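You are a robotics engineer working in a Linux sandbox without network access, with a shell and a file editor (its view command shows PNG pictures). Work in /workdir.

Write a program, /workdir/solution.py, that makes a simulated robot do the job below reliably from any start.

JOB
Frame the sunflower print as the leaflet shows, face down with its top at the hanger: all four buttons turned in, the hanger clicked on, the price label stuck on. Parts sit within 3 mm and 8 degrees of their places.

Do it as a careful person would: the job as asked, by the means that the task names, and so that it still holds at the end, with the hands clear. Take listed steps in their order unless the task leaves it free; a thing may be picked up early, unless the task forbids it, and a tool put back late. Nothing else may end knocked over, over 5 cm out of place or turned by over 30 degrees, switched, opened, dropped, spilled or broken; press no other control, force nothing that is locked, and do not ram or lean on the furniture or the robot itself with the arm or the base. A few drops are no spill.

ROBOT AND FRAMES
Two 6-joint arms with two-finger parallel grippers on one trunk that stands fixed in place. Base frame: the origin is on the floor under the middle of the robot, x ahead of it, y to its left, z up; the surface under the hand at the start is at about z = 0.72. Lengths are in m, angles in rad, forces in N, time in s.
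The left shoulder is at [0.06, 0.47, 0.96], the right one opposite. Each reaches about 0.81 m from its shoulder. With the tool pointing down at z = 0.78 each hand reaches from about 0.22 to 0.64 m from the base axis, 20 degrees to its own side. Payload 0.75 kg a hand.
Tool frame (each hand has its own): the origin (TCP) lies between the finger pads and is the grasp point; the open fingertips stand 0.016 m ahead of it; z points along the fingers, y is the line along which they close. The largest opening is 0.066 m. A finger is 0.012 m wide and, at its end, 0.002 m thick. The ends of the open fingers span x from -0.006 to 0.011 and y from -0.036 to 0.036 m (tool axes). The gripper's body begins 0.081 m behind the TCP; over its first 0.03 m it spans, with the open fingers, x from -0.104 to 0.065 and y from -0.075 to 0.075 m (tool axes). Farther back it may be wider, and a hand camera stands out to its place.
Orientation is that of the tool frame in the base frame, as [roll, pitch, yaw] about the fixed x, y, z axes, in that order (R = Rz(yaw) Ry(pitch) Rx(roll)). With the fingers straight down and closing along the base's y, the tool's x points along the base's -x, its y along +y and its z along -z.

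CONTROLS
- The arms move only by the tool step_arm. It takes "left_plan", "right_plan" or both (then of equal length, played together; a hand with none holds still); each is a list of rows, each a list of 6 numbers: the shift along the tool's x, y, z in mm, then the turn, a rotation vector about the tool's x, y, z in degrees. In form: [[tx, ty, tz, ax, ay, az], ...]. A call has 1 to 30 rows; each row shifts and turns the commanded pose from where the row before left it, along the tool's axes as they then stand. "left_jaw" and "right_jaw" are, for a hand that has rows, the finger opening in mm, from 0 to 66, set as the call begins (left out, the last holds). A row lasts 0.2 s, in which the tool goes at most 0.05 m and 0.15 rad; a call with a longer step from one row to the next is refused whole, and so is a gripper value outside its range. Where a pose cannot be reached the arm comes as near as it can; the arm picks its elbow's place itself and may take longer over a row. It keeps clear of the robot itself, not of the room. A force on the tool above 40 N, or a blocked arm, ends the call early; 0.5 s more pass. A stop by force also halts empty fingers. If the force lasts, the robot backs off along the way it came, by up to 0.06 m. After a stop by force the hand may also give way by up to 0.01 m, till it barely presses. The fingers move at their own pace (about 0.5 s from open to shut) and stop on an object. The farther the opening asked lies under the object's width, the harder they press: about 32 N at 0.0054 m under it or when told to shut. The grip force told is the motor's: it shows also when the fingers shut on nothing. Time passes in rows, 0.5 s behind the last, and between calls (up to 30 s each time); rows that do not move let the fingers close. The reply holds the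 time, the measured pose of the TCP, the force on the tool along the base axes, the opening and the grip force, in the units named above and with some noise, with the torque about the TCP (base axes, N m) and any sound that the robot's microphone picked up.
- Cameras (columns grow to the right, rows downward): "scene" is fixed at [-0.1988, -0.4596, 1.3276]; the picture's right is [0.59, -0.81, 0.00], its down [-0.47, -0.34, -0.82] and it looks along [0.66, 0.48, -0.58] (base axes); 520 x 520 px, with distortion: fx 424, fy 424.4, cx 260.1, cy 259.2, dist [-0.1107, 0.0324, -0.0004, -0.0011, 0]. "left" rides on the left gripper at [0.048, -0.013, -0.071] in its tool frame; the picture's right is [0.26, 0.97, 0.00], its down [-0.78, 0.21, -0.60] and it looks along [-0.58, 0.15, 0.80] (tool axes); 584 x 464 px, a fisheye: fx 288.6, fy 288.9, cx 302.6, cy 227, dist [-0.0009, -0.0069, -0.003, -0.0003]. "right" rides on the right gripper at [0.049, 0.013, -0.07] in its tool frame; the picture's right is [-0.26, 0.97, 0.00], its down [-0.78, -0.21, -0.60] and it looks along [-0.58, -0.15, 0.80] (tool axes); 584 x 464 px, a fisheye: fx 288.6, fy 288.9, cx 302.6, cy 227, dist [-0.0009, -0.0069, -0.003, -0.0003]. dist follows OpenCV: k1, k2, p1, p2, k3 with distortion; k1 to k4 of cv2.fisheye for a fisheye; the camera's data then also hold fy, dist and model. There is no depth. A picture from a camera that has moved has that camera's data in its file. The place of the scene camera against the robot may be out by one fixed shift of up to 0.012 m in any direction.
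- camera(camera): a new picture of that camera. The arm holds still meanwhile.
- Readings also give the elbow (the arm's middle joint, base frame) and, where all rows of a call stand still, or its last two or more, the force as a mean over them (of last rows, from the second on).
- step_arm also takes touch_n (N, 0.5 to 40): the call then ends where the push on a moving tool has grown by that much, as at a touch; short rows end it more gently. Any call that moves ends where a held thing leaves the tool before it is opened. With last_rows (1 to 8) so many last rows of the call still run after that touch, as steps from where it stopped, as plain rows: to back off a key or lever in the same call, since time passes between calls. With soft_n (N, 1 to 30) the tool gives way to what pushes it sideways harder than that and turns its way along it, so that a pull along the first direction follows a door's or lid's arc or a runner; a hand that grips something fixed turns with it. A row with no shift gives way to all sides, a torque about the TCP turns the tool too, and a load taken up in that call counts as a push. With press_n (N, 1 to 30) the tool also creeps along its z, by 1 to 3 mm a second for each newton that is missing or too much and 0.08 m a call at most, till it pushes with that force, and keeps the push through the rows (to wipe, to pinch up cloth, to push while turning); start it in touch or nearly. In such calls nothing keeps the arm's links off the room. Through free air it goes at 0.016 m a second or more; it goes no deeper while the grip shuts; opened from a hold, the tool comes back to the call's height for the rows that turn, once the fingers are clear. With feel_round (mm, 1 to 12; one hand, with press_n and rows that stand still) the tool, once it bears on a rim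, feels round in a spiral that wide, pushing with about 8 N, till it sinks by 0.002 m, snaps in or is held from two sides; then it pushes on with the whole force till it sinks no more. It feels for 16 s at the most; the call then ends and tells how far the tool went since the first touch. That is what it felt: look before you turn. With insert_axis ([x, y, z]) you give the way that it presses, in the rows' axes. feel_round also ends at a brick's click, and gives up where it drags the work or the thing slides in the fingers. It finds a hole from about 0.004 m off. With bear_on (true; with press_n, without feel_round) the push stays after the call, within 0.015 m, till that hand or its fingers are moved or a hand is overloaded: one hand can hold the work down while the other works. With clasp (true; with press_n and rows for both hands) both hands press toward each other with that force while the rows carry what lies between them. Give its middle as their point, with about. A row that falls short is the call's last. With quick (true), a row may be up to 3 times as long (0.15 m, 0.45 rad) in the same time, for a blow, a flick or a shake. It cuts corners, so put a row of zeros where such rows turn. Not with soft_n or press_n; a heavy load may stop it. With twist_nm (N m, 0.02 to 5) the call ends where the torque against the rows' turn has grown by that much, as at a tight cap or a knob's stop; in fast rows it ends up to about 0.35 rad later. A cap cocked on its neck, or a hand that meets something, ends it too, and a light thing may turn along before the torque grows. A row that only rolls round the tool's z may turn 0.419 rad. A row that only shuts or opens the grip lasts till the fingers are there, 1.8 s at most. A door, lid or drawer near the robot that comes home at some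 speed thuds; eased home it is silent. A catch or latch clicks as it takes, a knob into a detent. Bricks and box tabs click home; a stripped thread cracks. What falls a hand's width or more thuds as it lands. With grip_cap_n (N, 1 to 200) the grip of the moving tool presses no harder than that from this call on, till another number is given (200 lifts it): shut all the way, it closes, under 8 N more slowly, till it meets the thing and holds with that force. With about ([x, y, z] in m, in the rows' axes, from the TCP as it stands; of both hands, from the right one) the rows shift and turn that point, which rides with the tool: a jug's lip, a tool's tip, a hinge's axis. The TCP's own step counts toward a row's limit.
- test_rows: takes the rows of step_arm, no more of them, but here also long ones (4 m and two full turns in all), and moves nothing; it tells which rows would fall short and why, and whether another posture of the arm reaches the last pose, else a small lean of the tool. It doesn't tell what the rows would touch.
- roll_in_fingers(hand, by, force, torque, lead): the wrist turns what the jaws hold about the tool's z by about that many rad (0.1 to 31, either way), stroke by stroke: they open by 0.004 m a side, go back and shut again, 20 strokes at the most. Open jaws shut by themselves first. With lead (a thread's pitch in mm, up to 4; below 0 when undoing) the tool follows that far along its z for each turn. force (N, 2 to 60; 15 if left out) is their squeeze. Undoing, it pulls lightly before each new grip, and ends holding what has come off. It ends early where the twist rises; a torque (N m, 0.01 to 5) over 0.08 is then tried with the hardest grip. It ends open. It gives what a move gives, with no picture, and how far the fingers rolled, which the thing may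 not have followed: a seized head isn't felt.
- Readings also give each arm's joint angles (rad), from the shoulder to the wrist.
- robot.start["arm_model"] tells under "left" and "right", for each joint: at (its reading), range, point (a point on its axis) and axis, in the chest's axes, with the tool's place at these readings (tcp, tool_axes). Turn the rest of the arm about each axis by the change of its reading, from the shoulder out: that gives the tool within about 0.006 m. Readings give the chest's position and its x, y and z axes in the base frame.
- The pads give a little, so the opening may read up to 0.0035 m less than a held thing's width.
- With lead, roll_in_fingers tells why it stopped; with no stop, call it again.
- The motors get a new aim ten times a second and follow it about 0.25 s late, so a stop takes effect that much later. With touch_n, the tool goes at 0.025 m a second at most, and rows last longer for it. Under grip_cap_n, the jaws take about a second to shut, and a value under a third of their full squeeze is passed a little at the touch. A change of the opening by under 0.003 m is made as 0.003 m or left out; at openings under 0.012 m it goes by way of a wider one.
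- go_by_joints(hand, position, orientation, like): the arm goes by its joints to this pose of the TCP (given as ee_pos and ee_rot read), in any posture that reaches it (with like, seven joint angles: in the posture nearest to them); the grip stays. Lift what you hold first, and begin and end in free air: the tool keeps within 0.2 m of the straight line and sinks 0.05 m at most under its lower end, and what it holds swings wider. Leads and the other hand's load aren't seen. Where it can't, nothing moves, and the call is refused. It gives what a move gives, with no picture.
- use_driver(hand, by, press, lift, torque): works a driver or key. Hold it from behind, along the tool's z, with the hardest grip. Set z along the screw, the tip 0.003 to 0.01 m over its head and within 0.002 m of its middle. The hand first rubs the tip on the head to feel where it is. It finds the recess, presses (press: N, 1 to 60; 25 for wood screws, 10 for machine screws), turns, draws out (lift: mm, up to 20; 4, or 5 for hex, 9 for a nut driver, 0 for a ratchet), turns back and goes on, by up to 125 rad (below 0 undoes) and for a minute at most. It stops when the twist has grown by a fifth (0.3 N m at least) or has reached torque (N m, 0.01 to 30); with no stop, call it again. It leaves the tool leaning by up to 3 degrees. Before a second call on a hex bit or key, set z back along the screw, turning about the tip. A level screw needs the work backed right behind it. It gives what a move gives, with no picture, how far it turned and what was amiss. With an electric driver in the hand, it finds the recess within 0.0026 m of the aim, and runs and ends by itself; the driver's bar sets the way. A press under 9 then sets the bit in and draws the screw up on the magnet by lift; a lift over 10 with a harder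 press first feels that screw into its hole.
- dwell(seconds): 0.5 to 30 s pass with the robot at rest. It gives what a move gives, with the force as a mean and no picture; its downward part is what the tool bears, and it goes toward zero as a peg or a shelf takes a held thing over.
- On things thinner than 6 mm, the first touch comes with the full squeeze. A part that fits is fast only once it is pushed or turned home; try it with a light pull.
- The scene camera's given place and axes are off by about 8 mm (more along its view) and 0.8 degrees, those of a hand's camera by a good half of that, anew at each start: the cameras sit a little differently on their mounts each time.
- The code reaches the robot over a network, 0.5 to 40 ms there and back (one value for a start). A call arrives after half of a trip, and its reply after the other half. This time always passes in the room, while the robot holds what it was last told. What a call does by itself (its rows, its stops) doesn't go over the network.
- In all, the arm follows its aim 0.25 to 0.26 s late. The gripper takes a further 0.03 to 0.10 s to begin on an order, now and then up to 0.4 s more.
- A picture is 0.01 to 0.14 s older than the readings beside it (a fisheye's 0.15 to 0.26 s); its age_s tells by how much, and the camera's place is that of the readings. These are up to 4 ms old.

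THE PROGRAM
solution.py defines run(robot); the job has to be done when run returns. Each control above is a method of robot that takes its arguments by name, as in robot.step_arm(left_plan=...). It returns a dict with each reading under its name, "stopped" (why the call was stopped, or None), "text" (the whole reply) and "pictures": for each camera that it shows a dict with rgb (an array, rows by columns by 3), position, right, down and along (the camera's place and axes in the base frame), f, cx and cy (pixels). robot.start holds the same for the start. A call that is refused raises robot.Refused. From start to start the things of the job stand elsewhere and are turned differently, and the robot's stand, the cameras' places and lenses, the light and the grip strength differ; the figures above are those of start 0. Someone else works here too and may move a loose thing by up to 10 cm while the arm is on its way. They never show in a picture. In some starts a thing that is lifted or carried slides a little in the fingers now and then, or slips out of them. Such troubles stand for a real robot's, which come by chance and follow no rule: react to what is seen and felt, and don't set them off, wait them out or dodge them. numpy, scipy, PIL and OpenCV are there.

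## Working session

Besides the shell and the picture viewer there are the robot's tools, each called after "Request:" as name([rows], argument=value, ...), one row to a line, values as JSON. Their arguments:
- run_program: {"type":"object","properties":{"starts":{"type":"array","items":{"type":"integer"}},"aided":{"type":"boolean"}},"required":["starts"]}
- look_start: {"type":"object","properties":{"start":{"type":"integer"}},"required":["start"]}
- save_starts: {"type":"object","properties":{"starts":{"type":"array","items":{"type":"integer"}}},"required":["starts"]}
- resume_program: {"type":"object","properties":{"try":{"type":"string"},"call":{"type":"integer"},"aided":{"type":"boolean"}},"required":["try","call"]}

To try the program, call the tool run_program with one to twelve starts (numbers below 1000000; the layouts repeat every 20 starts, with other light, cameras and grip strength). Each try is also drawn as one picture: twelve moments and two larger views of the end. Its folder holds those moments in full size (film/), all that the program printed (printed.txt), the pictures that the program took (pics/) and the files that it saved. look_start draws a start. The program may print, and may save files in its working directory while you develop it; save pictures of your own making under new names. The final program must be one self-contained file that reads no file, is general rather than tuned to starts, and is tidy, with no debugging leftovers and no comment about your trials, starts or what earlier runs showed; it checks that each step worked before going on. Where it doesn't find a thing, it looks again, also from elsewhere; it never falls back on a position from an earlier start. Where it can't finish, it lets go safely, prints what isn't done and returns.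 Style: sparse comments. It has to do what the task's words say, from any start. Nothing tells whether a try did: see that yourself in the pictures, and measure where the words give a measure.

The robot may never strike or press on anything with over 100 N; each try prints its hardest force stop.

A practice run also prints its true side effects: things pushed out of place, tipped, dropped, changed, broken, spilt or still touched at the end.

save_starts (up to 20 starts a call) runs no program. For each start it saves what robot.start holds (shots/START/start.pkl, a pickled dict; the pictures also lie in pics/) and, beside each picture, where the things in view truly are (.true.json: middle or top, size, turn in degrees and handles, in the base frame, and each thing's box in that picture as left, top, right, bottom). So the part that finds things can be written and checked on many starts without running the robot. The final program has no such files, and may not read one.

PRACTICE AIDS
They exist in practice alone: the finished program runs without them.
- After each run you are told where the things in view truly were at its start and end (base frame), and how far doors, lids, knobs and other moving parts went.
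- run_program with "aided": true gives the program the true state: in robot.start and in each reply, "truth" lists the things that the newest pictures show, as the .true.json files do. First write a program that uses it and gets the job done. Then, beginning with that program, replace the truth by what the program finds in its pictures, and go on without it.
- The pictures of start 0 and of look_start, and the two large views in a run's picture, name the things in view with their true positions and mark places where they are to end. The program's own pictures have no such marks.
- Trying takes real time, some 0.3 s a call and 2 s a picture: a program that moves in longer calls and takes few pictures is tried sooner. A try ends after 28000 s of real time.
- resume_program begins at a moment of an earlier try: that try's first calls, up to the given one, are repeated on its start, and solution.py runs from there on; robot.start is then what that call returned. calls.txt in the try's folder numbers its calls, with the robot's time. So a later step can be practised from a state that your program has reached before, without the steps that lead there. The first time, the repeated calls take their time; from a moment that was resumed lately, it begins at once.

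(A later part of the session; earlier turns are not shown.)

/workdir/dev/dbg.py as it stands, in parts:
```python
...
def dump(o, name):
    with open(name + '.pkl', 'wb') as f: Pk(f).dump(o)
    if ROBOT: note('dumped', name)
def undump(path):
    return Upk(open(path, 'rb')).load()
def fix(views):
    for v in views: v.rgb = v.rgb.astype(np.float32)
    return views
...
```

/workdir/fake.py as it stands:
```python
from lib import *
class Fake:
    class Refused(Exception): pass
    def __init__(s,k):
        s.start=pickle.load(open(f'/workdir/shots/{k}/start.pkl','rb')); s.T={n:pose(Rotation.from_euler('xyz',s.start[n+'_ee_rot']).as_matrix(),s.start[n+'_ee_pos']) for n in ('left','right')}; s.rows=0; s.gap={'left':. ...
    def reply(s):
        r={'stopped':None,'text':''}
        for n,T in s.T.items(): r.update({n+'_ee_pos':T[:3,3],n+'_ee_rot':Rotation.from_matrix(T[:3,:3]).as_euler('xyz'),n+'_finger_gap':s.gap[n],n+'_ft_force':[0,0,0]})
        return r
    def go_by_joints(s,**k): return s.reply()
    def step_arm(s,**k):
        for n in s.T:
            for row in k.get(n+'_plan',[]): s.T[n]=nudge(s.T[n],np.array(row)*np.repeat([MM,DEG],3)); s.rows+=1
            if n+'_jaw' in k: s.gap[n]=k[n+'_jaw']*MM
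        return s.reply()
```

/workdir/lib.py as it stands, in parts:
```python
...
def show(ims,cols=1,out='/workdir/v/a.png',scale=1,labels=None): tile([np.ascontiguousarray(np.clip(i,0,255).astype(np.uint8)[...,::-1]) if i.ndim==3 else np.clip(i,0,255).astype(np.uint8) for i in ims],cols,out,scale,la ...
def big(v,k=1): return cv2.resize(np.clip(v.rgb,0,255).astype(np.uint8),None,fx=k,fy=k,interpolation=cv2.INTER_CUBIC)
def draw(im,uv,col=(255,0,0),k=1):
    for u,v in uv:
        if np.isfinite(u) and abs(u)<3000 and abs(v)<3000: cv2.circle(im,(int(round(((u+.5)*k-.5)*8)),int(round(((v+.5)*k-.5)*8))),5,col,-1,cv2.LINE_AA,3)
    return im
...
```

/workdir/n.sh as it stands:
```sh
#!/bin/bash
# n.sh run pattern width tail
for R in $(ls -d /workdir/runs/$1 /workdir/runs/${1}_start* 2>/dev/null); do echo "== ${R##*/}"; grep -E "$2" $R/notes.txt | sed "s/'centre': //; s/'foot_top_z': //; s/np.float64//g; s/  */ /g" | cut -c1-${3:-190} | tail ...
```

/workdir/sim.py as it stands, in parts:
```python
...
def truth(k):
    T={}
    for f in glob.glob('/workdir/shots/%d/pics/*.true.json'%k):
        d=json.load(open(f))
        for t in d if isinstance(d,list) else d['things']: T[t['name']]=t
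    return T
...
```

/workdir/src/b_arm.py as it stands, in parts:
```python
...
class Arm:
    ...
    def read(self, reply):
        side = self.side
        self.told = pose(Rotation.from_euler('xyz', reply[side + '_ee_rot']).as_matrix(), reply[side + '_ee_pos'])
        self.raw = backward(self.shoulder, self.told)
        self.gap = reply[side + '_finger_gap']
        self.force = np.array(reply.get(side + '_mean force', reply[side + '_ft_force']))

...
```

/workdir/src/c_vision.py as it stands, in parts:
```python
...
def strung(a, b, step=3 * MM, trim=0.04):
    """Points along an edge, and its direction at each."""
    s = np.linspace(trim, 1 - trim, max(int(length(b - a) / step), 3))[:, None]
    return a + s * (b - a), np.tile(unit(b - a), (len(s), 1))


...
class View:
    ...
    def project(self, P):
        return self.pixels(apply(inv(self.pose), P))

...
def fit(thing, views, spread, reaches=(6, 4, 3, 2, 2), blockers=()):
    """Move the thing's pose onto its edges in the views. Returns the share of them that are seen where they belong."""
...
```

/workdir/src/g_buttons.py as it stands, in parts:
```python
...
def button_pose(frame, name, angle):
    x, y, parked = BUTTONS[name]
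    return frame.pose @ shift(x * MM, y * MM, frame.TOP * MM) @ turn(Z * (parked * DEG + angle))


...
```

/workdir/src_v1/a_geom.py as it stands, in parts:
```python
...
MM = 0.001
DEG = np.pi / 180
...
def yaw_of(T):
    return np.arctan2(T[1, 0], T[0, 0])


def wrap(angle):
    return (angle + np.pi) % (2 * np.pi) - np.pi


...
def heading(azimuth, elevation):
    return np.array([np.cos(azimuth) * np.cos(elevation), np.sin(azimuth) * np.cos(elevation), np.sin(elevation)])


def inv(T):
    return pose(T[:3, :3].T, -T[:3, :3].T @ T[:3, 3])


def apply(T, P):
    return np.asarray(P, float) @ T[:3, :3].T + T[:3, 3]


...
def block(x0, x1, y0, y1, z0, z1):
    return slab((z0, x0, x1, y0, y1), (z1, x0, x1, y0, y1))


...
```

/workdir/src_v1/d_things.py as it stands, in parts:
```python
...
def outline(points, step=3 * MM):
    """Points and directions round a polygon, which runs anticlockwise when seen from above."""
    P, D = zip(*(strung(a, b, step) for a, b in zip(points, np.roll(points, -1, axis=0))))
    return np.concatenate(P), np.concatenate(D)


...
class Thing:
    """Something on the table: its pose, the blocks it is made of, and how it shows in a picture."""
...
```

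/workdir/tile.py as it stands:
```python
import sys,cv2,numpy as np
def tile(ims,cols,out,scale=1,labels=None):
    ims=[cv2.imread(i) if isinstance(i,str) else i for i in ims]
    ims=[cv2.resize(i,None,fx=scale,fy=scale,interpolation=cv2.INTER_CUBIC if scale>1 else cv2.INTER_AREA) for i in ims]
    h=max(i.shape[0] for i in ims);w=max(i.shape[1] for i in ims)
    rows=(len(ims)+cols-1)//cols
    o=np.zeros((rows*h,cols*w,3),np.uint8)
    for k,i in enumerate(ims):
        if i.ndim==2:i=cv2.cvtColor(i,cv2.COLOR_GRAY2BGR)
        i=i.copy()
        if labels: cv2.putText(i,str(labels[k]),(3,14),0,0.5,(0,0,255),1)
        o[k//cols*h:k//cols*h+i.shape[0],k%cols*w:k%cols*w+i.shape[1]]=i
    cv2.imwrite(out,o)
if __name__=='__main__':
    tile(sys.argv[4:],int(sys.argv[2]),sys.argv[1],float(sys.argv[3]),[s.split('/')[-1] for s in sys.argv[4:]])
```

View /workdir/start0/pics/000_scene.png

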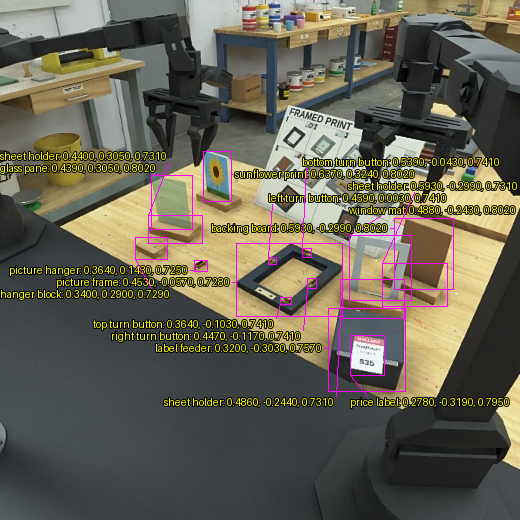

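```bash
cd /workdir && cat sim.py lib.py kl.py | head -120; ls runs | tail -30; ls runs/054_start108; ./n.sh 054_start108 'best|plan|NOT|CRASH|STOP|inspect|button|SOUND' 170 60
```

```text
from fake import *
import json
def truth(k):
    T={}
    for f in glob.glob('/workdir/shots/%d/pics/*.true.json'%k):
        d=json.load(open(f))
        for t in d if isinstance(d,list) else d['things']: T[t['name']]=t
    return T
def make(k, noise=0, seed=0):
    job=Job(Fake(k)); T=truth(k); r=np.random.default_rng(seed)
    def P(n): t=T[n]; return flat(t['centre'][0]+noise*r.normal()*3*MM,t['centre'][1]+noise*r.normal()*3*MM,t['yaw']*DEG)
    job.unseen.known=False; job.frame.stand(FILLING)
    for s in job.sheets: s.stand(P(s.name))
    job.feeder.stand(P('price label')@shift(y=0.045))
    job.leaflet.stand(P('framing leaflet') if 'framing leaflet' in T else flat(0.77,-0.05,-90*DEG))
    job.hanger.pose=P('picture hanger')@shift(y=2.5*MM)@Hanger.ON_SIDE
    for arm in job.arms:
        arm.offset=r.normal(size=6)*0.02*noise
        arm.raw=arm.joints(facing(-Z, Y, (0.3, 0.38 * arm.sign, 0.99)))-arm.offset
    return job
import glob
for _f in sorted(glob.glob('/workdir/src/[a-y]*.py'))+['/workdir/dev/dbg.py']: exec(compile(open(_f).read(),_f,'exec'))
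from tile import tile
def show(ims,cols=1,out='/workdir/v/a.png',scale=1,labels=None): tile([np.ascontiguousarray(np.clip(i,0,255).astype(np.uint8)[...,::-1]) if i.ndim==3 else np.clip(i,0,255).astype(np.uint8) for i in ims],cols,out,scale,labels)
def big(v,k=1): return cv2.resize(np.clip(v.rgb,0,255).astype(np.uint8),None,fx=k,fy=k,interpolation=cv2.INTER_CUBIC)
def draw(im,uv,col=(255,0,0),k=1):
    for u,v in uv:
        if np.isfinite(u) and abs(u)<3000 and abs(v)<3000: cv2.circle(im,(int(round(((u+.5)*k-.5)*8)),int(round(((v+.5)*k-.5)*8))),5,col,-1,cv2.LINE_AA,3)
    return im
def over(v,things,k=2,crop=True,pad=25):
    im=big(v,k); U=[]
    for t,col in zip(things,[(255,0,0),(0,0,255),(0,255,0),(255,0,255),(0,255,255)]*3):
        eye=apply(inv(t.pose),v.pose[:3,3]); P=t.edges(eye)[0]
        if not len(P): continue
        P=P[~shadowed(P,eye,t.solids)]; uv=v.project(apply(t.pose,P)); U.append(uv); draw(im,uv[v.sees(uv)],col,k)
    if crop:
        U=np.concatenate(U); a=np.maximum((U.min(0)-pad)*k,0).astype(int); b=((U.max(0)+pad)*k).astype(int); im=im[a[1]:b[1],a[0]:b[0]]
    return im
def last(k=None,n=1):
    r=sorted(glob.glob('/workdir/runs/*_start%s'%('*' if k is None else k))); return r[-n]
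from lib import *
import sys
# kl.py run call [call..] : show kept views logged at these calls
run = glob.glob('/workdir/runs/%s' % sys.argv[1])[0]
K = undump(run + '/kept.pkl'); lines = [l for l in open(run + '/notes.txt').read().split('\n') if l.startswith('[') and not any(w in l for w in ('] STOPPED', '] SHORT', '] SOUND', ']   moved'))]
a = [x for x in sys.argv[2:] if x[0] != '-']; k = float(a[0]); cols = int(a[1]); want = [int(x) for x in a[2:]]
ims, labs = [], []
for i, (v, things, n) in enumerate(K):
    c = int(lines[max(n - 1, 0)][1:].split()[0])
    if c in want:
        fix([v]); things = [t for t in things if hasattr(t, 'edges')]
        ims.append(over(v, things if '-n' not in sys.argv else [], k, crop='-c' in sys.argv and bool(things) and '-n' not in sys.argv)); labs.append('%d:%d' % (i, c))
print(labs); show(ims, cols, labels=labs)
043_start1
043_start17
043_start6
044_start6
045_start6
046_start6
047_start6
048_start6
049_start6
050_start1
050_start17
050_start6
051_start1
051_start17
051_start6
052_start17
053_start17
054_start100
054_start101
054_start102
054_start103
054_start104
054_start105
054_start106
054_start107
054_start108
054_start109
055_start107
056_start108
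057_start108
buttoned.pkl
calls.txt
entered0.pkl
entered1.pkl
entered2.pkl
entered3.pkl
filled.pkl
film
film.png
hanger_taken.pkl
hung.pkl
kept.pkl
label_taken.pkl
lags.pkl
notes.txt
pics
printed.txt
solution.py
squared.pkl
== 054_start108
[38 99s] best the frame 0.299
[54 146s] plan left (0, -1, 0, 0, 0)
[94 211s] inspect [0.97 0.89] [0.89 0.79 0.76 0.8 0.7 0.81] xy [0.5 0.3] z [1. 1.1 0.7 0.6] frame [411.8 2.4 720.2]
[97 222s] plan right (0, -1, 0, 0, 0)
[132 293s] inspect [0.97 0.9 ] [0.91 0.91 0.91 0.91 0.91 0.91] xy [ 0.4 -0.3] z [1.7 1.6 0.9 1. ] frame [411.3 3.3 720.3]
[136 308s] plan left (0, 1, 9, 15, 30)
[184 395s] inspect [1. 1.] [1. 1. 1. 1. 1. 1.] xy [0.1 0.5] z [1. 0.8 0.6 0.9] frame [414. -2.1 720.5]
[198 429s] plan right (0, -1, 0, 0, 0)
[242 507s] inspect [0.83 0.94] [0.93 0.93 0.93 0.93 0.97 0.94] xy [0.7 0.5] z [ 0.5 -0.1 0.5 1. ] frame [417.5 3.8 720.4]
[244 519s] best the bottom button 0.186
[247 527s] button bottom 0.999 1.948 true 0.000
[263 548s] button bottom 1.000 91.014 true 90.000
[264 555s] best the top button 0.604
[266 560s] button top 1.000 -0.107 true 0.000
[274 574s] button top 1.000 88.789 true 90.000
[276 584s] best the right button 0.466
[278 589s] button right 0.998 -0.898 true 0.000
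[296 612s] button right 1.000 81.436 true 80.800
[311 633s] button right 1.000 91.524 true 90.000
[312 640s] best the left button 0.509
[315 648s] button left 0.999 -5.297 true 0.000
[328 666s] button left 1.000 88.405 true 90.000
[329 672s] dumped buttoned
[329 672s] best the frame 0.442
[415 811s] best the spot to press 0.433
[424 826s] STOPPED stopped in row 4 (left hand): the force on the tool passed its limit at 40 N (the readings are from after the stop); the commanded pose is now the mea
[428 830s] CRASH Trouble the hanger did not click [('fit_hanger', 1668)]
[506 942s] best the spot to press 0.067
[535 999s] CRASH Trouble the label is stuck on 6 mm and 1 degrees off its place [('stick_label', 1801)]
```

```bash
cd /workdir && ./n.sh 054 'button ' 170 60 | grep -v best | awk '{ if ($1=="==") printf "\n%s ", $2; else printf "%s:%.0f/%.0f ", $4, $6, $8 }'; echo; grep -o "right turn button[^;]*" runs/054_start100/printed.txt | head; cat runs/054_start100/printed.txt | head -20
```

```text
054_start100 bottom:1/0 bottom:91/90 top:-3/0 top:87/90 right:1/0 right:87/81 left:-1/0 left:92/90 
054_start101 bottom:2/0 bottom:91/89 top:0/0 top:89/90 right:0/0 right:88/82 left:1/0 left:88/86 
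054_start102 bottom:1/0 bottom:91/90 top:0/0 top:89/90 right:-3/0 right:90/83 left:1/0 left:89/88 
054_start103 bottom:-1/0 bottom:91/90 top:-1/0 top:89/90 right:0/0 right:83/81 right:89/87 left:-3/0 left:89/90 
054_start104 bottom:2/0 bottom:91/90 top:-0/0 top:87/89 right:0/0 right:88/86 left:1/0 left:87/85 
054_start105 bottom:2/0 bottom:89/87 top:-0/0 top:89/90 right:0/0 right:70/67 right:94/90 left:-1/0 left:88/88 
054_start106 bottom:1/0 bottom:91/90 top:-1/0 top:88/90 right:1/0 right:84/81 left:1/0 left:93/90 
054_start107 
054_start108 bottom:2/0 bottom:91/90 top:-0/0 top:89/90 right:-1/0 right:81/81 right:92/90 left:-5/0 left:88/90 
054_start109 
```

```bash
cd /workdir && ./n.sh 054_start100 'button right|frame ' 120 400 | grep -B1 "button right"; ./n.sh 054_start101 'button right|frame ' 120 400 | grep -B1 "button right"
```

```text
[274 579s] frame 0.919 [0.41, 0.41] [405.3579 1.98 719.8402] -89.427
[274 579s] button right 0.979 0.953 true 0.000
[285 596s] frame 0.903 [0.68, 0.81] [393.3662 3.1203 720.4994] -78.832
[285 596s] button right 1.000 86.817 true 80.700
[288 595s] frame 0.960 [0.43, 0.43] [420.1213 5.4679 721.16 ] -87.693
[288 595s] button right 0.988 0.037 true 0.000
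[305 617s] frame 0.936 [0.86, 0.85] [414.0444 3.6392 721.875 ] -78.168
[305 617s] button right 0.996 87.642 true 81.500
```

```bash
cd /workdir && cat > t41.py <<'E'
from lib import *
import re, pickle
data=[]
for run in sorted(glob.glob('runs/054_start*')):
    K = undump(run + '/kept.pkl'); lines = [l for l in open(run + '/notes.txt').read().split('\n') if l.startswith('[') and not any(w in l for w in ('] STOPPED', '] SHORT', '] SOUND', ']   moved'))]
    for v, things, n in K:
        if n < len(lines) and '] button' in lines[n]:
            w=lines[n].split(); data.append((run[-3:], w[3], float(w[5]), float(w[7]), v, things[0]))
dump(data,'v/buttons')
ims=[];labs=[]
for r,name,seen,true,v,frame in data:
    if true>60 and (name=='right' or r=='100'):
        fix([v]); k=4; im=big(v,k)
        T=button_pose(frame,name,true*DEG)
        P=MM*np.array([(x,y,1.5) for x in (0,8,11,14,17,20) for y in (-4,0,4)]+[(x,0,9) for x in (6,12,18)])
        uv=v.project(apply(T,P)); draw(im,uv,(255,0,0),k); c=((uv.mean(0))*k).astype(int)
        ims.append(im[max(c[1]-130,0):c[1]+130,max(c[0]-130,0):c[0]+130]); labs.append('%s %s %.0f/%.0f'%(r,name,seen,true))
show(ims,5,labels=labs)
E
rm -f v/a.png; python t41.py
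```

```text
(no output)
```

View /workdir/v/a.png

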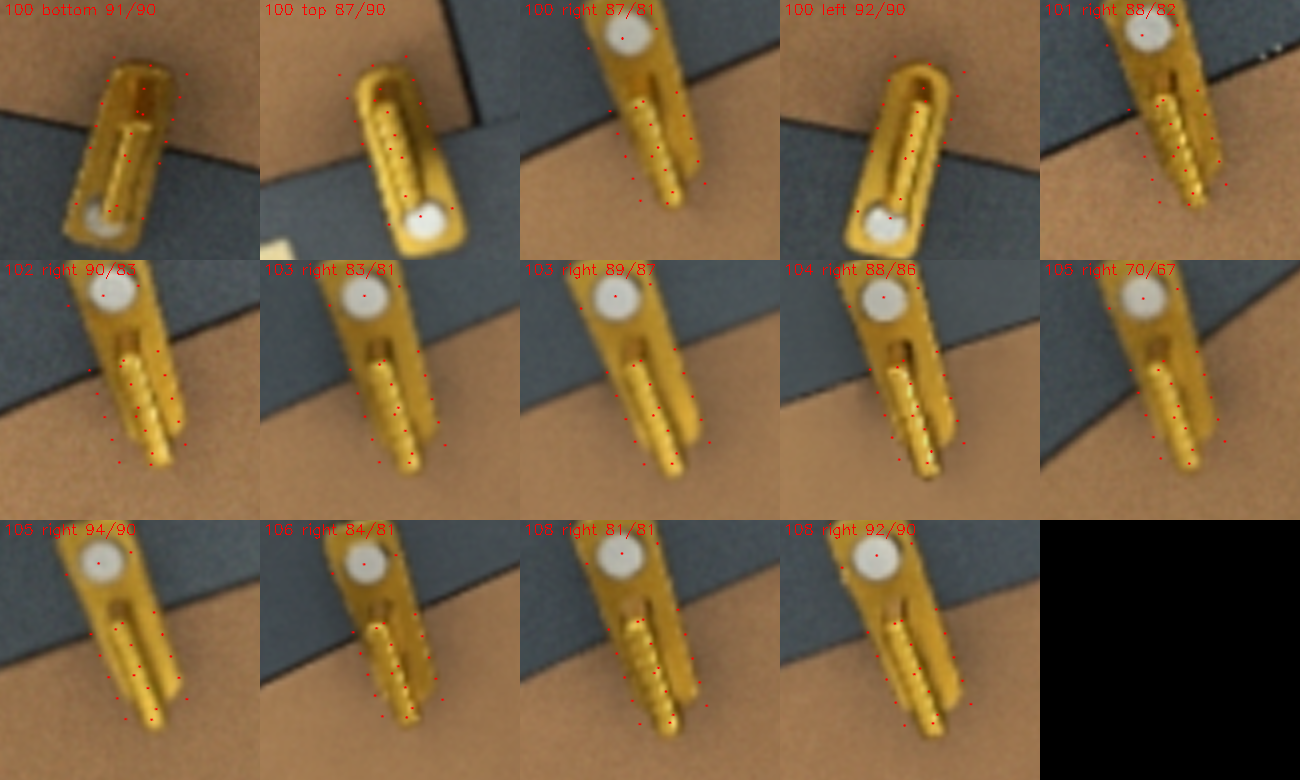

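```bash
cd /workdir && cat > t42.py <<'E'
from lib import *
data=undump('v/buttons.pkl')
class Button(Thing):
    contrast, faint, least = (0, 1, -1), 6, 20
    def __init__(self):
        Thing.__init__(self, 'turn button', [block(5, 17, -1.5, 1.5, 1.5, 11)])
    def edges(self, eye):
        ring = MM*np.array([heading(-a, 0) * R + 2 * Z for a in np.arange(0, 360, 45) * DEG])
        lines=[strung(*MM*np.array([(-3,-W0,1.5),(16,-W1,1.5)]),MM), strung(*MM*np.array([(16,W1,1.5),(-3,W0,1.5)]),MM), outline(ring,MM)]
        P,D=(np.concatenate(k) for k in zip(*lines))
        return P,D,np.ones(len(P))
for R,W0,W1 in ((2.7,4.5,3.5),(2.7,4.5,4),(2.7,4.2,3.6),(2.9,4.6,3.8)):
    out=[]
    for r,name,seen,true,v,frame in data:
        fix([v]); b=Button(); b.pose=button_pose(frame,name,seen*DEG)
        sh=fit(b,[v],[2*MM,2*MM,0.3*MM,0.002,0.002,0.2],(8,5,3,2,2))
        a=wrap(yaw_of(inv(button_pose(frame,name,0))@b.pose))/DEG
        out.append((seen-true,a-true,sh,true>60)); 
    out=np.array(out); t=out[:,3]>0
    print(R,W0,W1,'old',out[t,0].std().round(1),np.abs(out[t,0]).max().round(1),'new',out[t,1].mean().round(1),out[t,1].std().round(1),np.abs(out[t,1]).max().round(1),'share',out[t,2].min().round(2),out[t,2].mean().round(2),'parked',out[~t,1].mean().round(1),out[~t,1].std().round(1),out[~t,2].min().round(2))
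print([(d[1][0],round(o[1],1)) for d,o in zip(data,out) if o[3]])
E
python t42.py
```

```text
2.7 4.5 3.5 old 2.2 7.4 new 0.1 0.4 1.0 share 0.81 0.97 parked -0.0 0.4 0.93
2.7 4.5 4 old 2.2 7.4 new -0.3 0.5 1.4 share 0.84 0.95 parked -0.2 0.5 0.84
2.7 4.2 3.6 old 2.2 7.4 new -0.0 0.6 1.2 share 0.77 0.96 parked -0.1 0.6 0.88
2.9 4.6 3.8 old 2.2 7.4 new -0.1 0.4 0.8 share 0.85 0.97 parked -0.1 0.3 0.87
[('b', np.float64(-0.1)), ('t', np.float64(-0.3)), ('r', np.float64(0.8)), ('l', np.float64(-0.3)), ('b', np.float64(0.2)), ('t', np.float64(0.0)), ('r', np.float64(-0.7)), ('l', np.float64(-0.3)), ('b', np.float64(-0.3)), ('t', np.float64(-0.0)), ('r', np.float64(0.5)), ('l', np.float64(-0.5)), ('b', np.float64(0.4)), ('t', np.float64(0.2)), ('r', np.float64(-0.1)), ('r', np.float64(0.0)), ('l', np.float64(-0.3)), ('b', np.float64(-0.6)), ('t', np.float64(-0.3)), ('r', np.float64(0.5)), ('l', np.float64(-0.4)), ('b', np.float64(-0.2)), ('t', np.float64(0.5)), ('r', np.float64(0.2)), ('r', np.float64(-0.7)), ('l', np.float64(-0.2)), ('b', np.float64(-0.3)), ('t', np.float64(-0.2)), ('r', np.float64(0.0)), ('l', np.float64(-0.5)), ('b', np.float64(-0.3)), ('t', np.float64(-0.2)), ('r', np.float64(-0.0)), ('r', np.float64(-0.0)), ('l', np.float64(0.2))]
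```

```bash
cd /workdir && ./n.sh 054 '\] gap|\] plan' 170 60 | awk '{ if ($1=="==") printf "\n%s ", $2; else if ($3=="gap") printf "gap %.1f | ", $4; else {printf "%s%s%s%s%s%s ", $4,$5,$6,$7,$8,$9} }'; echo; ./n.sh 054_start108 'holder' 150 20; ./n.sh 054 '\] watch' 60 400 | grep -oE '\[[01]\.[0-9]* +[01]\.[0-9]* *\]' | tr -d '[]' | awk '{print $1, $2}' | sort -k2 -n | head -12 | tr '\n' ';'; echo;  ./n.sh 054 '\] watch' 60 400 | grep -oE '\[[01]\.[0-9]* +[01]\.[0-9]* *\]' | tr -d '[]' | awk '{print $1, $2}' | sort -k1 -n | head -12 | tr '\n' ';'; cat t40.py
```

```text
054_start100 left(0,1,0,0,0) gap 1.6 | right(0,-1,0,0,0) gap 1.1 | left(0,1,3,6,0) gap 0.8 | right(0,-1,0,0,0) gap 1.9 | gap 38.9 | gap 21.1 | 
054_start101 left(0,1,0,0,0) gap 1.8 | right(0,-1,0,0,0) gap 1.3 | left(0,-1,0,0,0) gap 0.9 | right(0,-1,0,0,0) gap 2.1 | gap 38.9 | gap 21.2 | 
054_start102 left(0,1,0,0,0) gap 1.7 | right(0,-1,0,0,0) gap 1.4 | left(0,-1,0,0,0) gap 0.8 | right(0,-1,0,0,0) gap 2.2 | gap 38.9 | gap 21.3 | 
054_start103 left(0,1,0,0,0) gap 1.8 | right(0,-1,0,0,0) gap 1.2 | left(0,1,0,0,0) gap 0.9 | right(0,-1,3,6,0) gap 2.1 | gap 38.7 | gap 21.0 | 
054_start104 left(0,1,0,0,0) gap 1.8 | right(0,-1,0,0,0) gap 1.4 | left(0,1,0,0,0) gap 0.7 | right(0,-1,6,12,24) gap 2.2 | 
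054_start105 left(0,-1,0,0,0) gap 1.9 | right(0,-1,0,0,0) gap 1.4 | left(0,1,0,0,0) gap 0.9 | right(0,-1,0,0,0) gap 2.0 | gap 21.3 | 
054_start106 left(0,-1,0,0,0) gap 1.7 | right(0,-1,0,0,0) gap 1.2 | left(0,1,0,0,0) gap 0.7 | right(0,-1,0,0,0) gap 1.9 | 
054_start107 left(0,1,0,0,0) gap 1.8 | right(0,-1,0,0,0) gap 1.3 | left(0,-1,3,6,0) gap 0.9 | right(-15,-1,18,30,84) gap 2.2 | 
054_start108 left(0,-1,0,0,0) gap 1.7 | right(0,-1,0,0,0) gap 1.2 | left(0,1,9,15,30) gap 0.8 | right(0,-1,0,0,0) gap 2.0 | gap 21.1 | 
054_start109 left(0,1,0,0,0) gap 1.6 | right(0,-1,3,3,0) gap 1.2 | left(0,-1,0,0,0) gap 0.8 | right(-15,-1,12,18,54) gap 1.9 | 
== 054_start108
[61 160s] holder [0.452, 0.321, 0.731] -80.000 0
[106 239s] holder [0.461, -0.268, 0.731] -91.000 0
[146 329s] moved sheet holder13 [0.642, 0.241, 0.735] -101.0 -> [0.618, 0.245, 0.732] -101.0 tilt 3
[147 329s] holder [0.618, 0.245, 0.732] -101.000 3
[149 331s] holder [0.615, 0.247, 0.731] -100.000 0
[192 412s] moved sheet holder13 [0.615, 0.247, 0.731] -100.0 -> [0.629, 0.242, 0.731] -97.0 tilt 0
[194 414s] holder [0.629, 0.242, 0.731] -97.000 0
[206 444s] holder [0.586, -0.28, 0.731] -86.000 0
0.94 0.62;0.92 0.65;0.96 0.65;0.97 0.66;0.98 0.66;0.99 0.67;0.9 0.68;0.97 0.69;0.99 0.69;0.78 0.72;0.93 0.72;0.99 0.72;
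0.74 0.94;0.75 0.82;0.75 0.96;0.76 0.87;0.76 0.88;0.76 0.93;0.76 0.96;0.76 0.97;0.76 0.99;0.77 0.73;0.77 0.77;0.77 0.84;from sim import *
import sys, lib
lib.note=lambda *a: None
for k in (7,8,9,11,12,13,14,15,17,19):
    job=make(k); 
    if k==14: job.leaflet.stand(flat(0.85,0,-90*DEG))
    for s in job.sheets:
        try: arm,hold,way,drag=plan_grasp(job,s)
        except Trouble: print(k,'FAIL'); continue
        s.known=False; job.frame.filled.append(s)
        if drag<30: continue
        holder=s.holder; holder.pose=holder.pose@shift(y=-drag*MM); out=[]
        gap=min(outside(o.holder.bulk[0],apply(inv(o.holder.pose)@holder.pose,skin(holder.bulk[0],0.01)*(1,1,0)+Z*0.011)).min() for o in job.sheets if o is not s)
        for half, lean in itertools.product((1, -1), (10,20, 30, 40, 50)):
            touch = shift(y=-0.04, z=0.014) @ turn(X * lean * DEG) @ facing(-Z, X * half)@ shift(*-TIP)
            poses = [holder.pose @ shift(y=y, z=z) @ touch for y, z in ((-0.006, 0.04), (-0.006, 0), (drag*MM-0.02, 0), (drag*MM - 0.03, 0.04))]
            out.append('%d%+d:%.2f'%(lean,half,arm.ease(poses, [holder], 0.05,margin=0)))
        print(k,s.name[:5],arm.side,drag,round(gap/MM),*[o for o in out if '-1.00' not in o])
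```

```bash
cd /workdir && rm -f v/a.png; python kl.py 054_start108 1 3 194 136 147 -n; grep -n "finger_gap\|jaw" runs/054_start108/calls.txt | tail -5 | cut -c1-200; python - <<'E'
import json
d=json.load(open('/workdir/shots/8/pics/000_scene.true.json'))
for t in d if isinstance(d,list) else d['things']:
    if 'holder' in t['name'] or 'block' in t['name']: print(t)
E
```

```text
['26:136', '28:147']
{'name': 'hanger block', 'centre': [0.34, 0.29, 0.729], 'size': [0.07, 0.044, 0.018], 'yaw': -90.0, 'tilt': 0, 'foot_top_z': [0.72, 0.738], 'box': [257, 453, 305, 513]}
{'name': 'sheet holder', 'centre': [0.462, -0.268, 0.731], 'size': [0.124, 0.068, 0.022], 'yaw': -90.0, 'tilt': 0, 'foot_top_z': [0.72, 0.742], 'box': [294, 229, 340, 272]}
{'name': 'sheet holder', 'centre': [0.453, 0.32, 0.731], 'size': [0.124, 0.068, 0.022], 'yaw': -80.0, 'tilt': 0, 'foot_top_z': [0.72, 0.742], 'box': [158, 426, 233, 521]}
{'name': 'sheet holder', 'centre': [0.585, -0.281, 0.731], 'size': [0.124, 0.068, 0.022], 'yaw': -87.0, 'tilt': 0, 'foot_top_z': [0.72, 0.742], 'box': [246, 217, 291, 256]}
```

View /workdir/v/a.png

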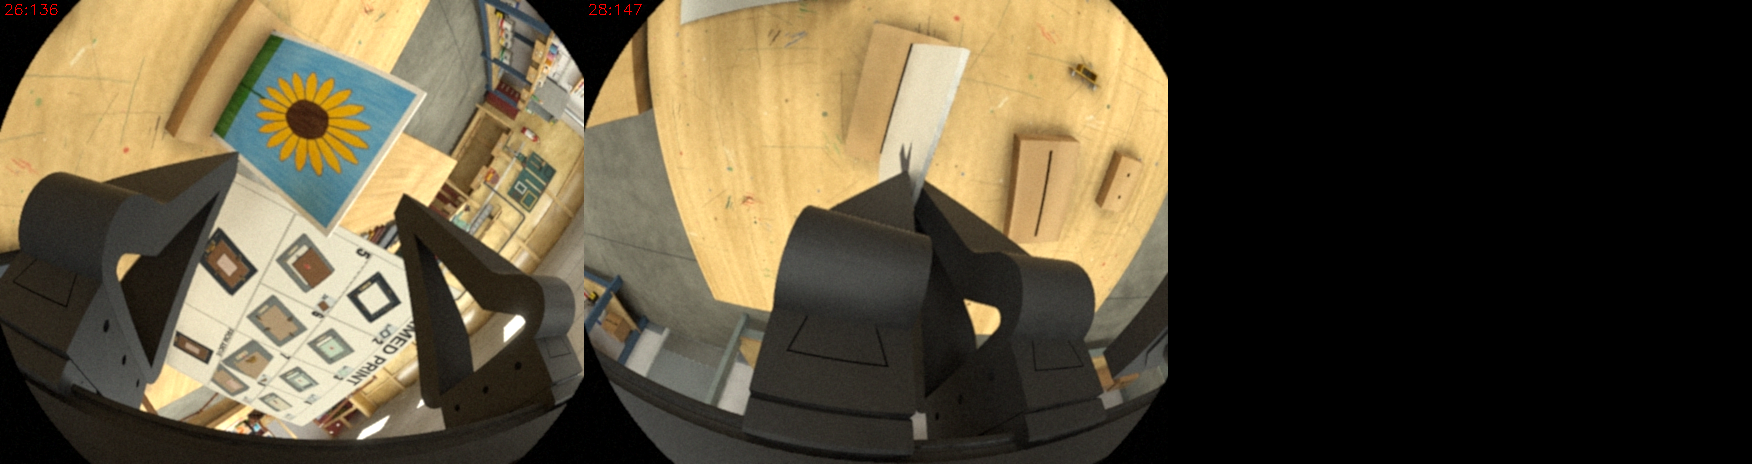

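```bash
cd /workdir && ./n.sh 054_start108 'label|watch|scoop' 150 22; ./n.sh 054 'calibrated' 200 1 | grep -v ==; grep -n "ON_BACK" src/*; python - <<'E'
from sim import *
for k in range(20):
    T=truth(k); print(k, T['picture hanger']['centre'][:2], T['picture hanger']['yaw'], T['picture frame']['centre'][:2], T['picture frame']['yaw'], T.get('hanger block',{}).get('centre'), end=' | ' if k%2==0 else '\n')
E
```

```text
== 054_start108
[448 867s] truth price label {[0.304, -0.318, 0.807], 'yaw': -103.0, 'tilt': 0, [0.795, 0.819]}
[453 872s] truth price label {[0.305, -0.318, 0.807], 'yaw': -104.0, 'tilt': 0, [0.795, 0.819]}
[454 876s] moved price label [0.305, -0.318, 0.807] -104.0 -> [0.311, -0.322, 0.856] -103.0 tilt 70
[455 876s] truth price label {[0.311, -0.322, 0.856], 'yaw': -103.0, 'tilt': 70, [0.821, 0.891]}
[455 876s] dumped label_taken
[456 883s] moved price label [0.311, -0.322, 0.856] -103.0 -> [0.499, -0.001, 0.797] -87.0 tilt 50
[457 885s] moved price label [0.499, -0.001, 0.797] -87.0 -> [0.502, 0.014, 0.789] -86.0 tilt 49
[460 891s] watch [0.85 1. ] [ 1. 1.3 0.7 26.9 -6.2 -9.7] centre [ 5.6743 17.9281 70.5647] frame [481.1 11.7 720.6] -86.399
[460 891s] true in frame price label [ 6.5 16.5 69. ] -1.000 49 [0.76, 0.817] [0.485, 0.019, 0.728] -85.000
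[461 893s] moved price label [0.502, 0.014, 0.789] -86.0 -> [0.498, 0.017, 0.772] -85.0 tilt 50
[471 901s] watch [0.89 0.96] [ 0. -5. 0.1 -67.4 -10.6 -15.6] centre [-0.9743 11.7201 55.506 ] frame [479.8 10. 722.6] -86.464
[471 901s] true in frame price label [ 2.1 12.9 52. ] 0.000 50 [0.743, 0.8] [0.485, 0.019, 0.728] -85.000
[482 910s] watch [0.89 0.84] [ 1.2 0.6 -0.4 -141.4 -17.7 -51.5] centre [ 6.9095 13.209 48.1722] frame [482.1 11.9 720.4] -86.610
[482 910s] true in frame price label [ 7.5 16.4 43. ] -1.000 47 [0.735, 0.791] [0.485, 0.019, 0.728] -85.000
[483 911s] moved price label [0.502, 0.013, 0.763] -86.0 -> [0.495, 0.018, 0.754] -84.0 tilt 28
[484 912s] moved price label [0.495, 0.018, 0.754] -84.0 -> [0.483, 0.026, 0.752] -82.0 tilt 24
[501 930s] moved price label [0.504, 0.021, 0.758] -84.0 -> [0.493, 0.019, 0.743] -84.0 tilt 3
[505 936s] label miss 1.000 [1.639 5.1534] 0.975
[505 936s] true in frame price label [ 1.5 5.9 15. ] 1.000 0 [0.735, 0.736] [0.484, 0.019, 0.728] -85.000
[534 992s] label miss 1.000 [1.476 5.3133] 1.069
[534 992s] true in frame price label [ 1.5 5.9 15. ] 1.000 0 [0.735, 0.735] [0.484, 0.019, 0.728] -85.000
[535 999s] CRASH Trouble the label is stuck on 6 mm and 1 degrees off its place [('stick_label', 1801)]
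[32 81s] calibrated [1.9 1.8 1.7 1.4 1.2 2. 1.1 1.6 1.9 1.5 1.4 1.1]
[36 97s] calibrated [1.4 1.2 1. 0.5 1.5 1.7 2.6 2.7 2.6 1.6 1.6 1. ]
[31 85s] calibrated [2.2 1.5 1.9 1.4 0.7 1.3 1.7 1. 2. 1.1 2.1 1.1]
[31 86s] calibrated [2. 1.2 3.1 1.2 3.4 1.2 1.1 0.7 2. 1.7 1.6 1.2]
[32 85s] calibrated [2.5 3.9 3.2 4.3 2.3 3. 1.7 2.4 3.1 2.8 1.4 2.1]
[33 88s] calibrated [1.9 2.5 0.8 4. 1.6 2.3 0.9 1. 1.9 2.9 1.3 1. ]
[33 87s] calibrated [0.9 2.5 1.1 1.9 1.6 1. 0.8 1.2 2. 1.1 1. 1.2]
[30 79s] calibrated [2.2 2.3 1. 2.5 1.3 1.4 0.7 1.6 0.8 1. 0.7 1.1]
[31 79s] calibrated [3.2 2.2 1.3 2.4 2. 1.3 1. 1.3 1. 1.1 1.2 1.5]
[35 93s] calibrated [1.8 1.5 1.2 1.4 2.7 1.3 1.1 1.1 1.3 1.8 0.9 1.5]
src/d_things.py:198:    ON_BACK = shift(z=11 * MM) @ turn(X * np.pi)
0 [0.364, 0.143] 173.0 [0.453, -0.057] -94.0 [0.34, 0.29, 0.729] | 1 [0.308, 0.223] 50.0 [0.363, -0.024] -47.0 [0.29, 0.34, 0.729]
2 [0.301, 0.182] 14.0 [0.43, -0.023] -78.0 [0.34, 0.29, 0.729] | 3 [0.308, 0.197] -143.0 [0.437, 0.022] -121.0 [0.34, 0.29, 0.729]
4 [0.306, 0.211] -42.0 [0.395, 0.07] -77.0 [0.34, 0.29, 0.729] | 5 [0.264, 0.163] 61.0 [0.422, 0.068] -71.0 [0.34, 0.29, 0.729]
6 [0.394, 0.122] -97.0 [0.445, -0.083] -29.0 [0.29, 0.29, 0.729] | 7 [0.311, 0.279] -180.0 [0.476, 0.002] -82.0 [0.39, 0.24, 0.729]
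8 [0.432, 0.187] -12.0 [0.45, 0.025] -52.0 [0.34, 0.29, 0.729] | 9 [0.283, 0.252] -67.0 [0.379, -0.011] -56.0 [0.34, 0.34, 0.729]
10 [0.283, 0.167] 175.0 [0.447, -0.045] -76.0 [0.34, 0.29, 0.729] | 11 [0.381, 0.207] 115.0 [0.402, -0.059] -96.0 [0.34, 0.29, 0.729]
12 [0.344, 0.17] -170.0 [0.444, 0.016] -47.0 [0.34, 0.34, 0.729] | 13 [0.408, 0.113] -155.0 [0.389, -0.051] -92.0 [0.34, 0.34, 0.729]
14 [0.334, 0.241] 89.0 [0.465, 0.079] -122.0 [0.39, 0.34, 0.729] | 15 [0.322, 0.352] 114.0 [0.494, 0.07] -51.0 [0.39, 0.34, 0.729]
16 [0.383, 0.19] 18.0 [0.399, -0.058] -90.0 [0.34, 0.29, 0.729] | 17 [0.399, 0.235] 56.0 [0.445, -0.052] -66.0 [0.34, 0.29, 0.729]
18 [0.282, 0.314] -15.0 [0.441, -0.001] -81.0 [0.34, 0.29, 0.729] | 19 [0.375, 0.193] -47.0 [0.454, -0.065] -101.0 [0.34, 0.29, 0.729]
```

```bash
cd /workdir && rm -f v/a.png; python kl.py 054_start108 1 3 455 448 460 -n; cp -r src src_v2
```

```text
['85:460', '86:460']
```

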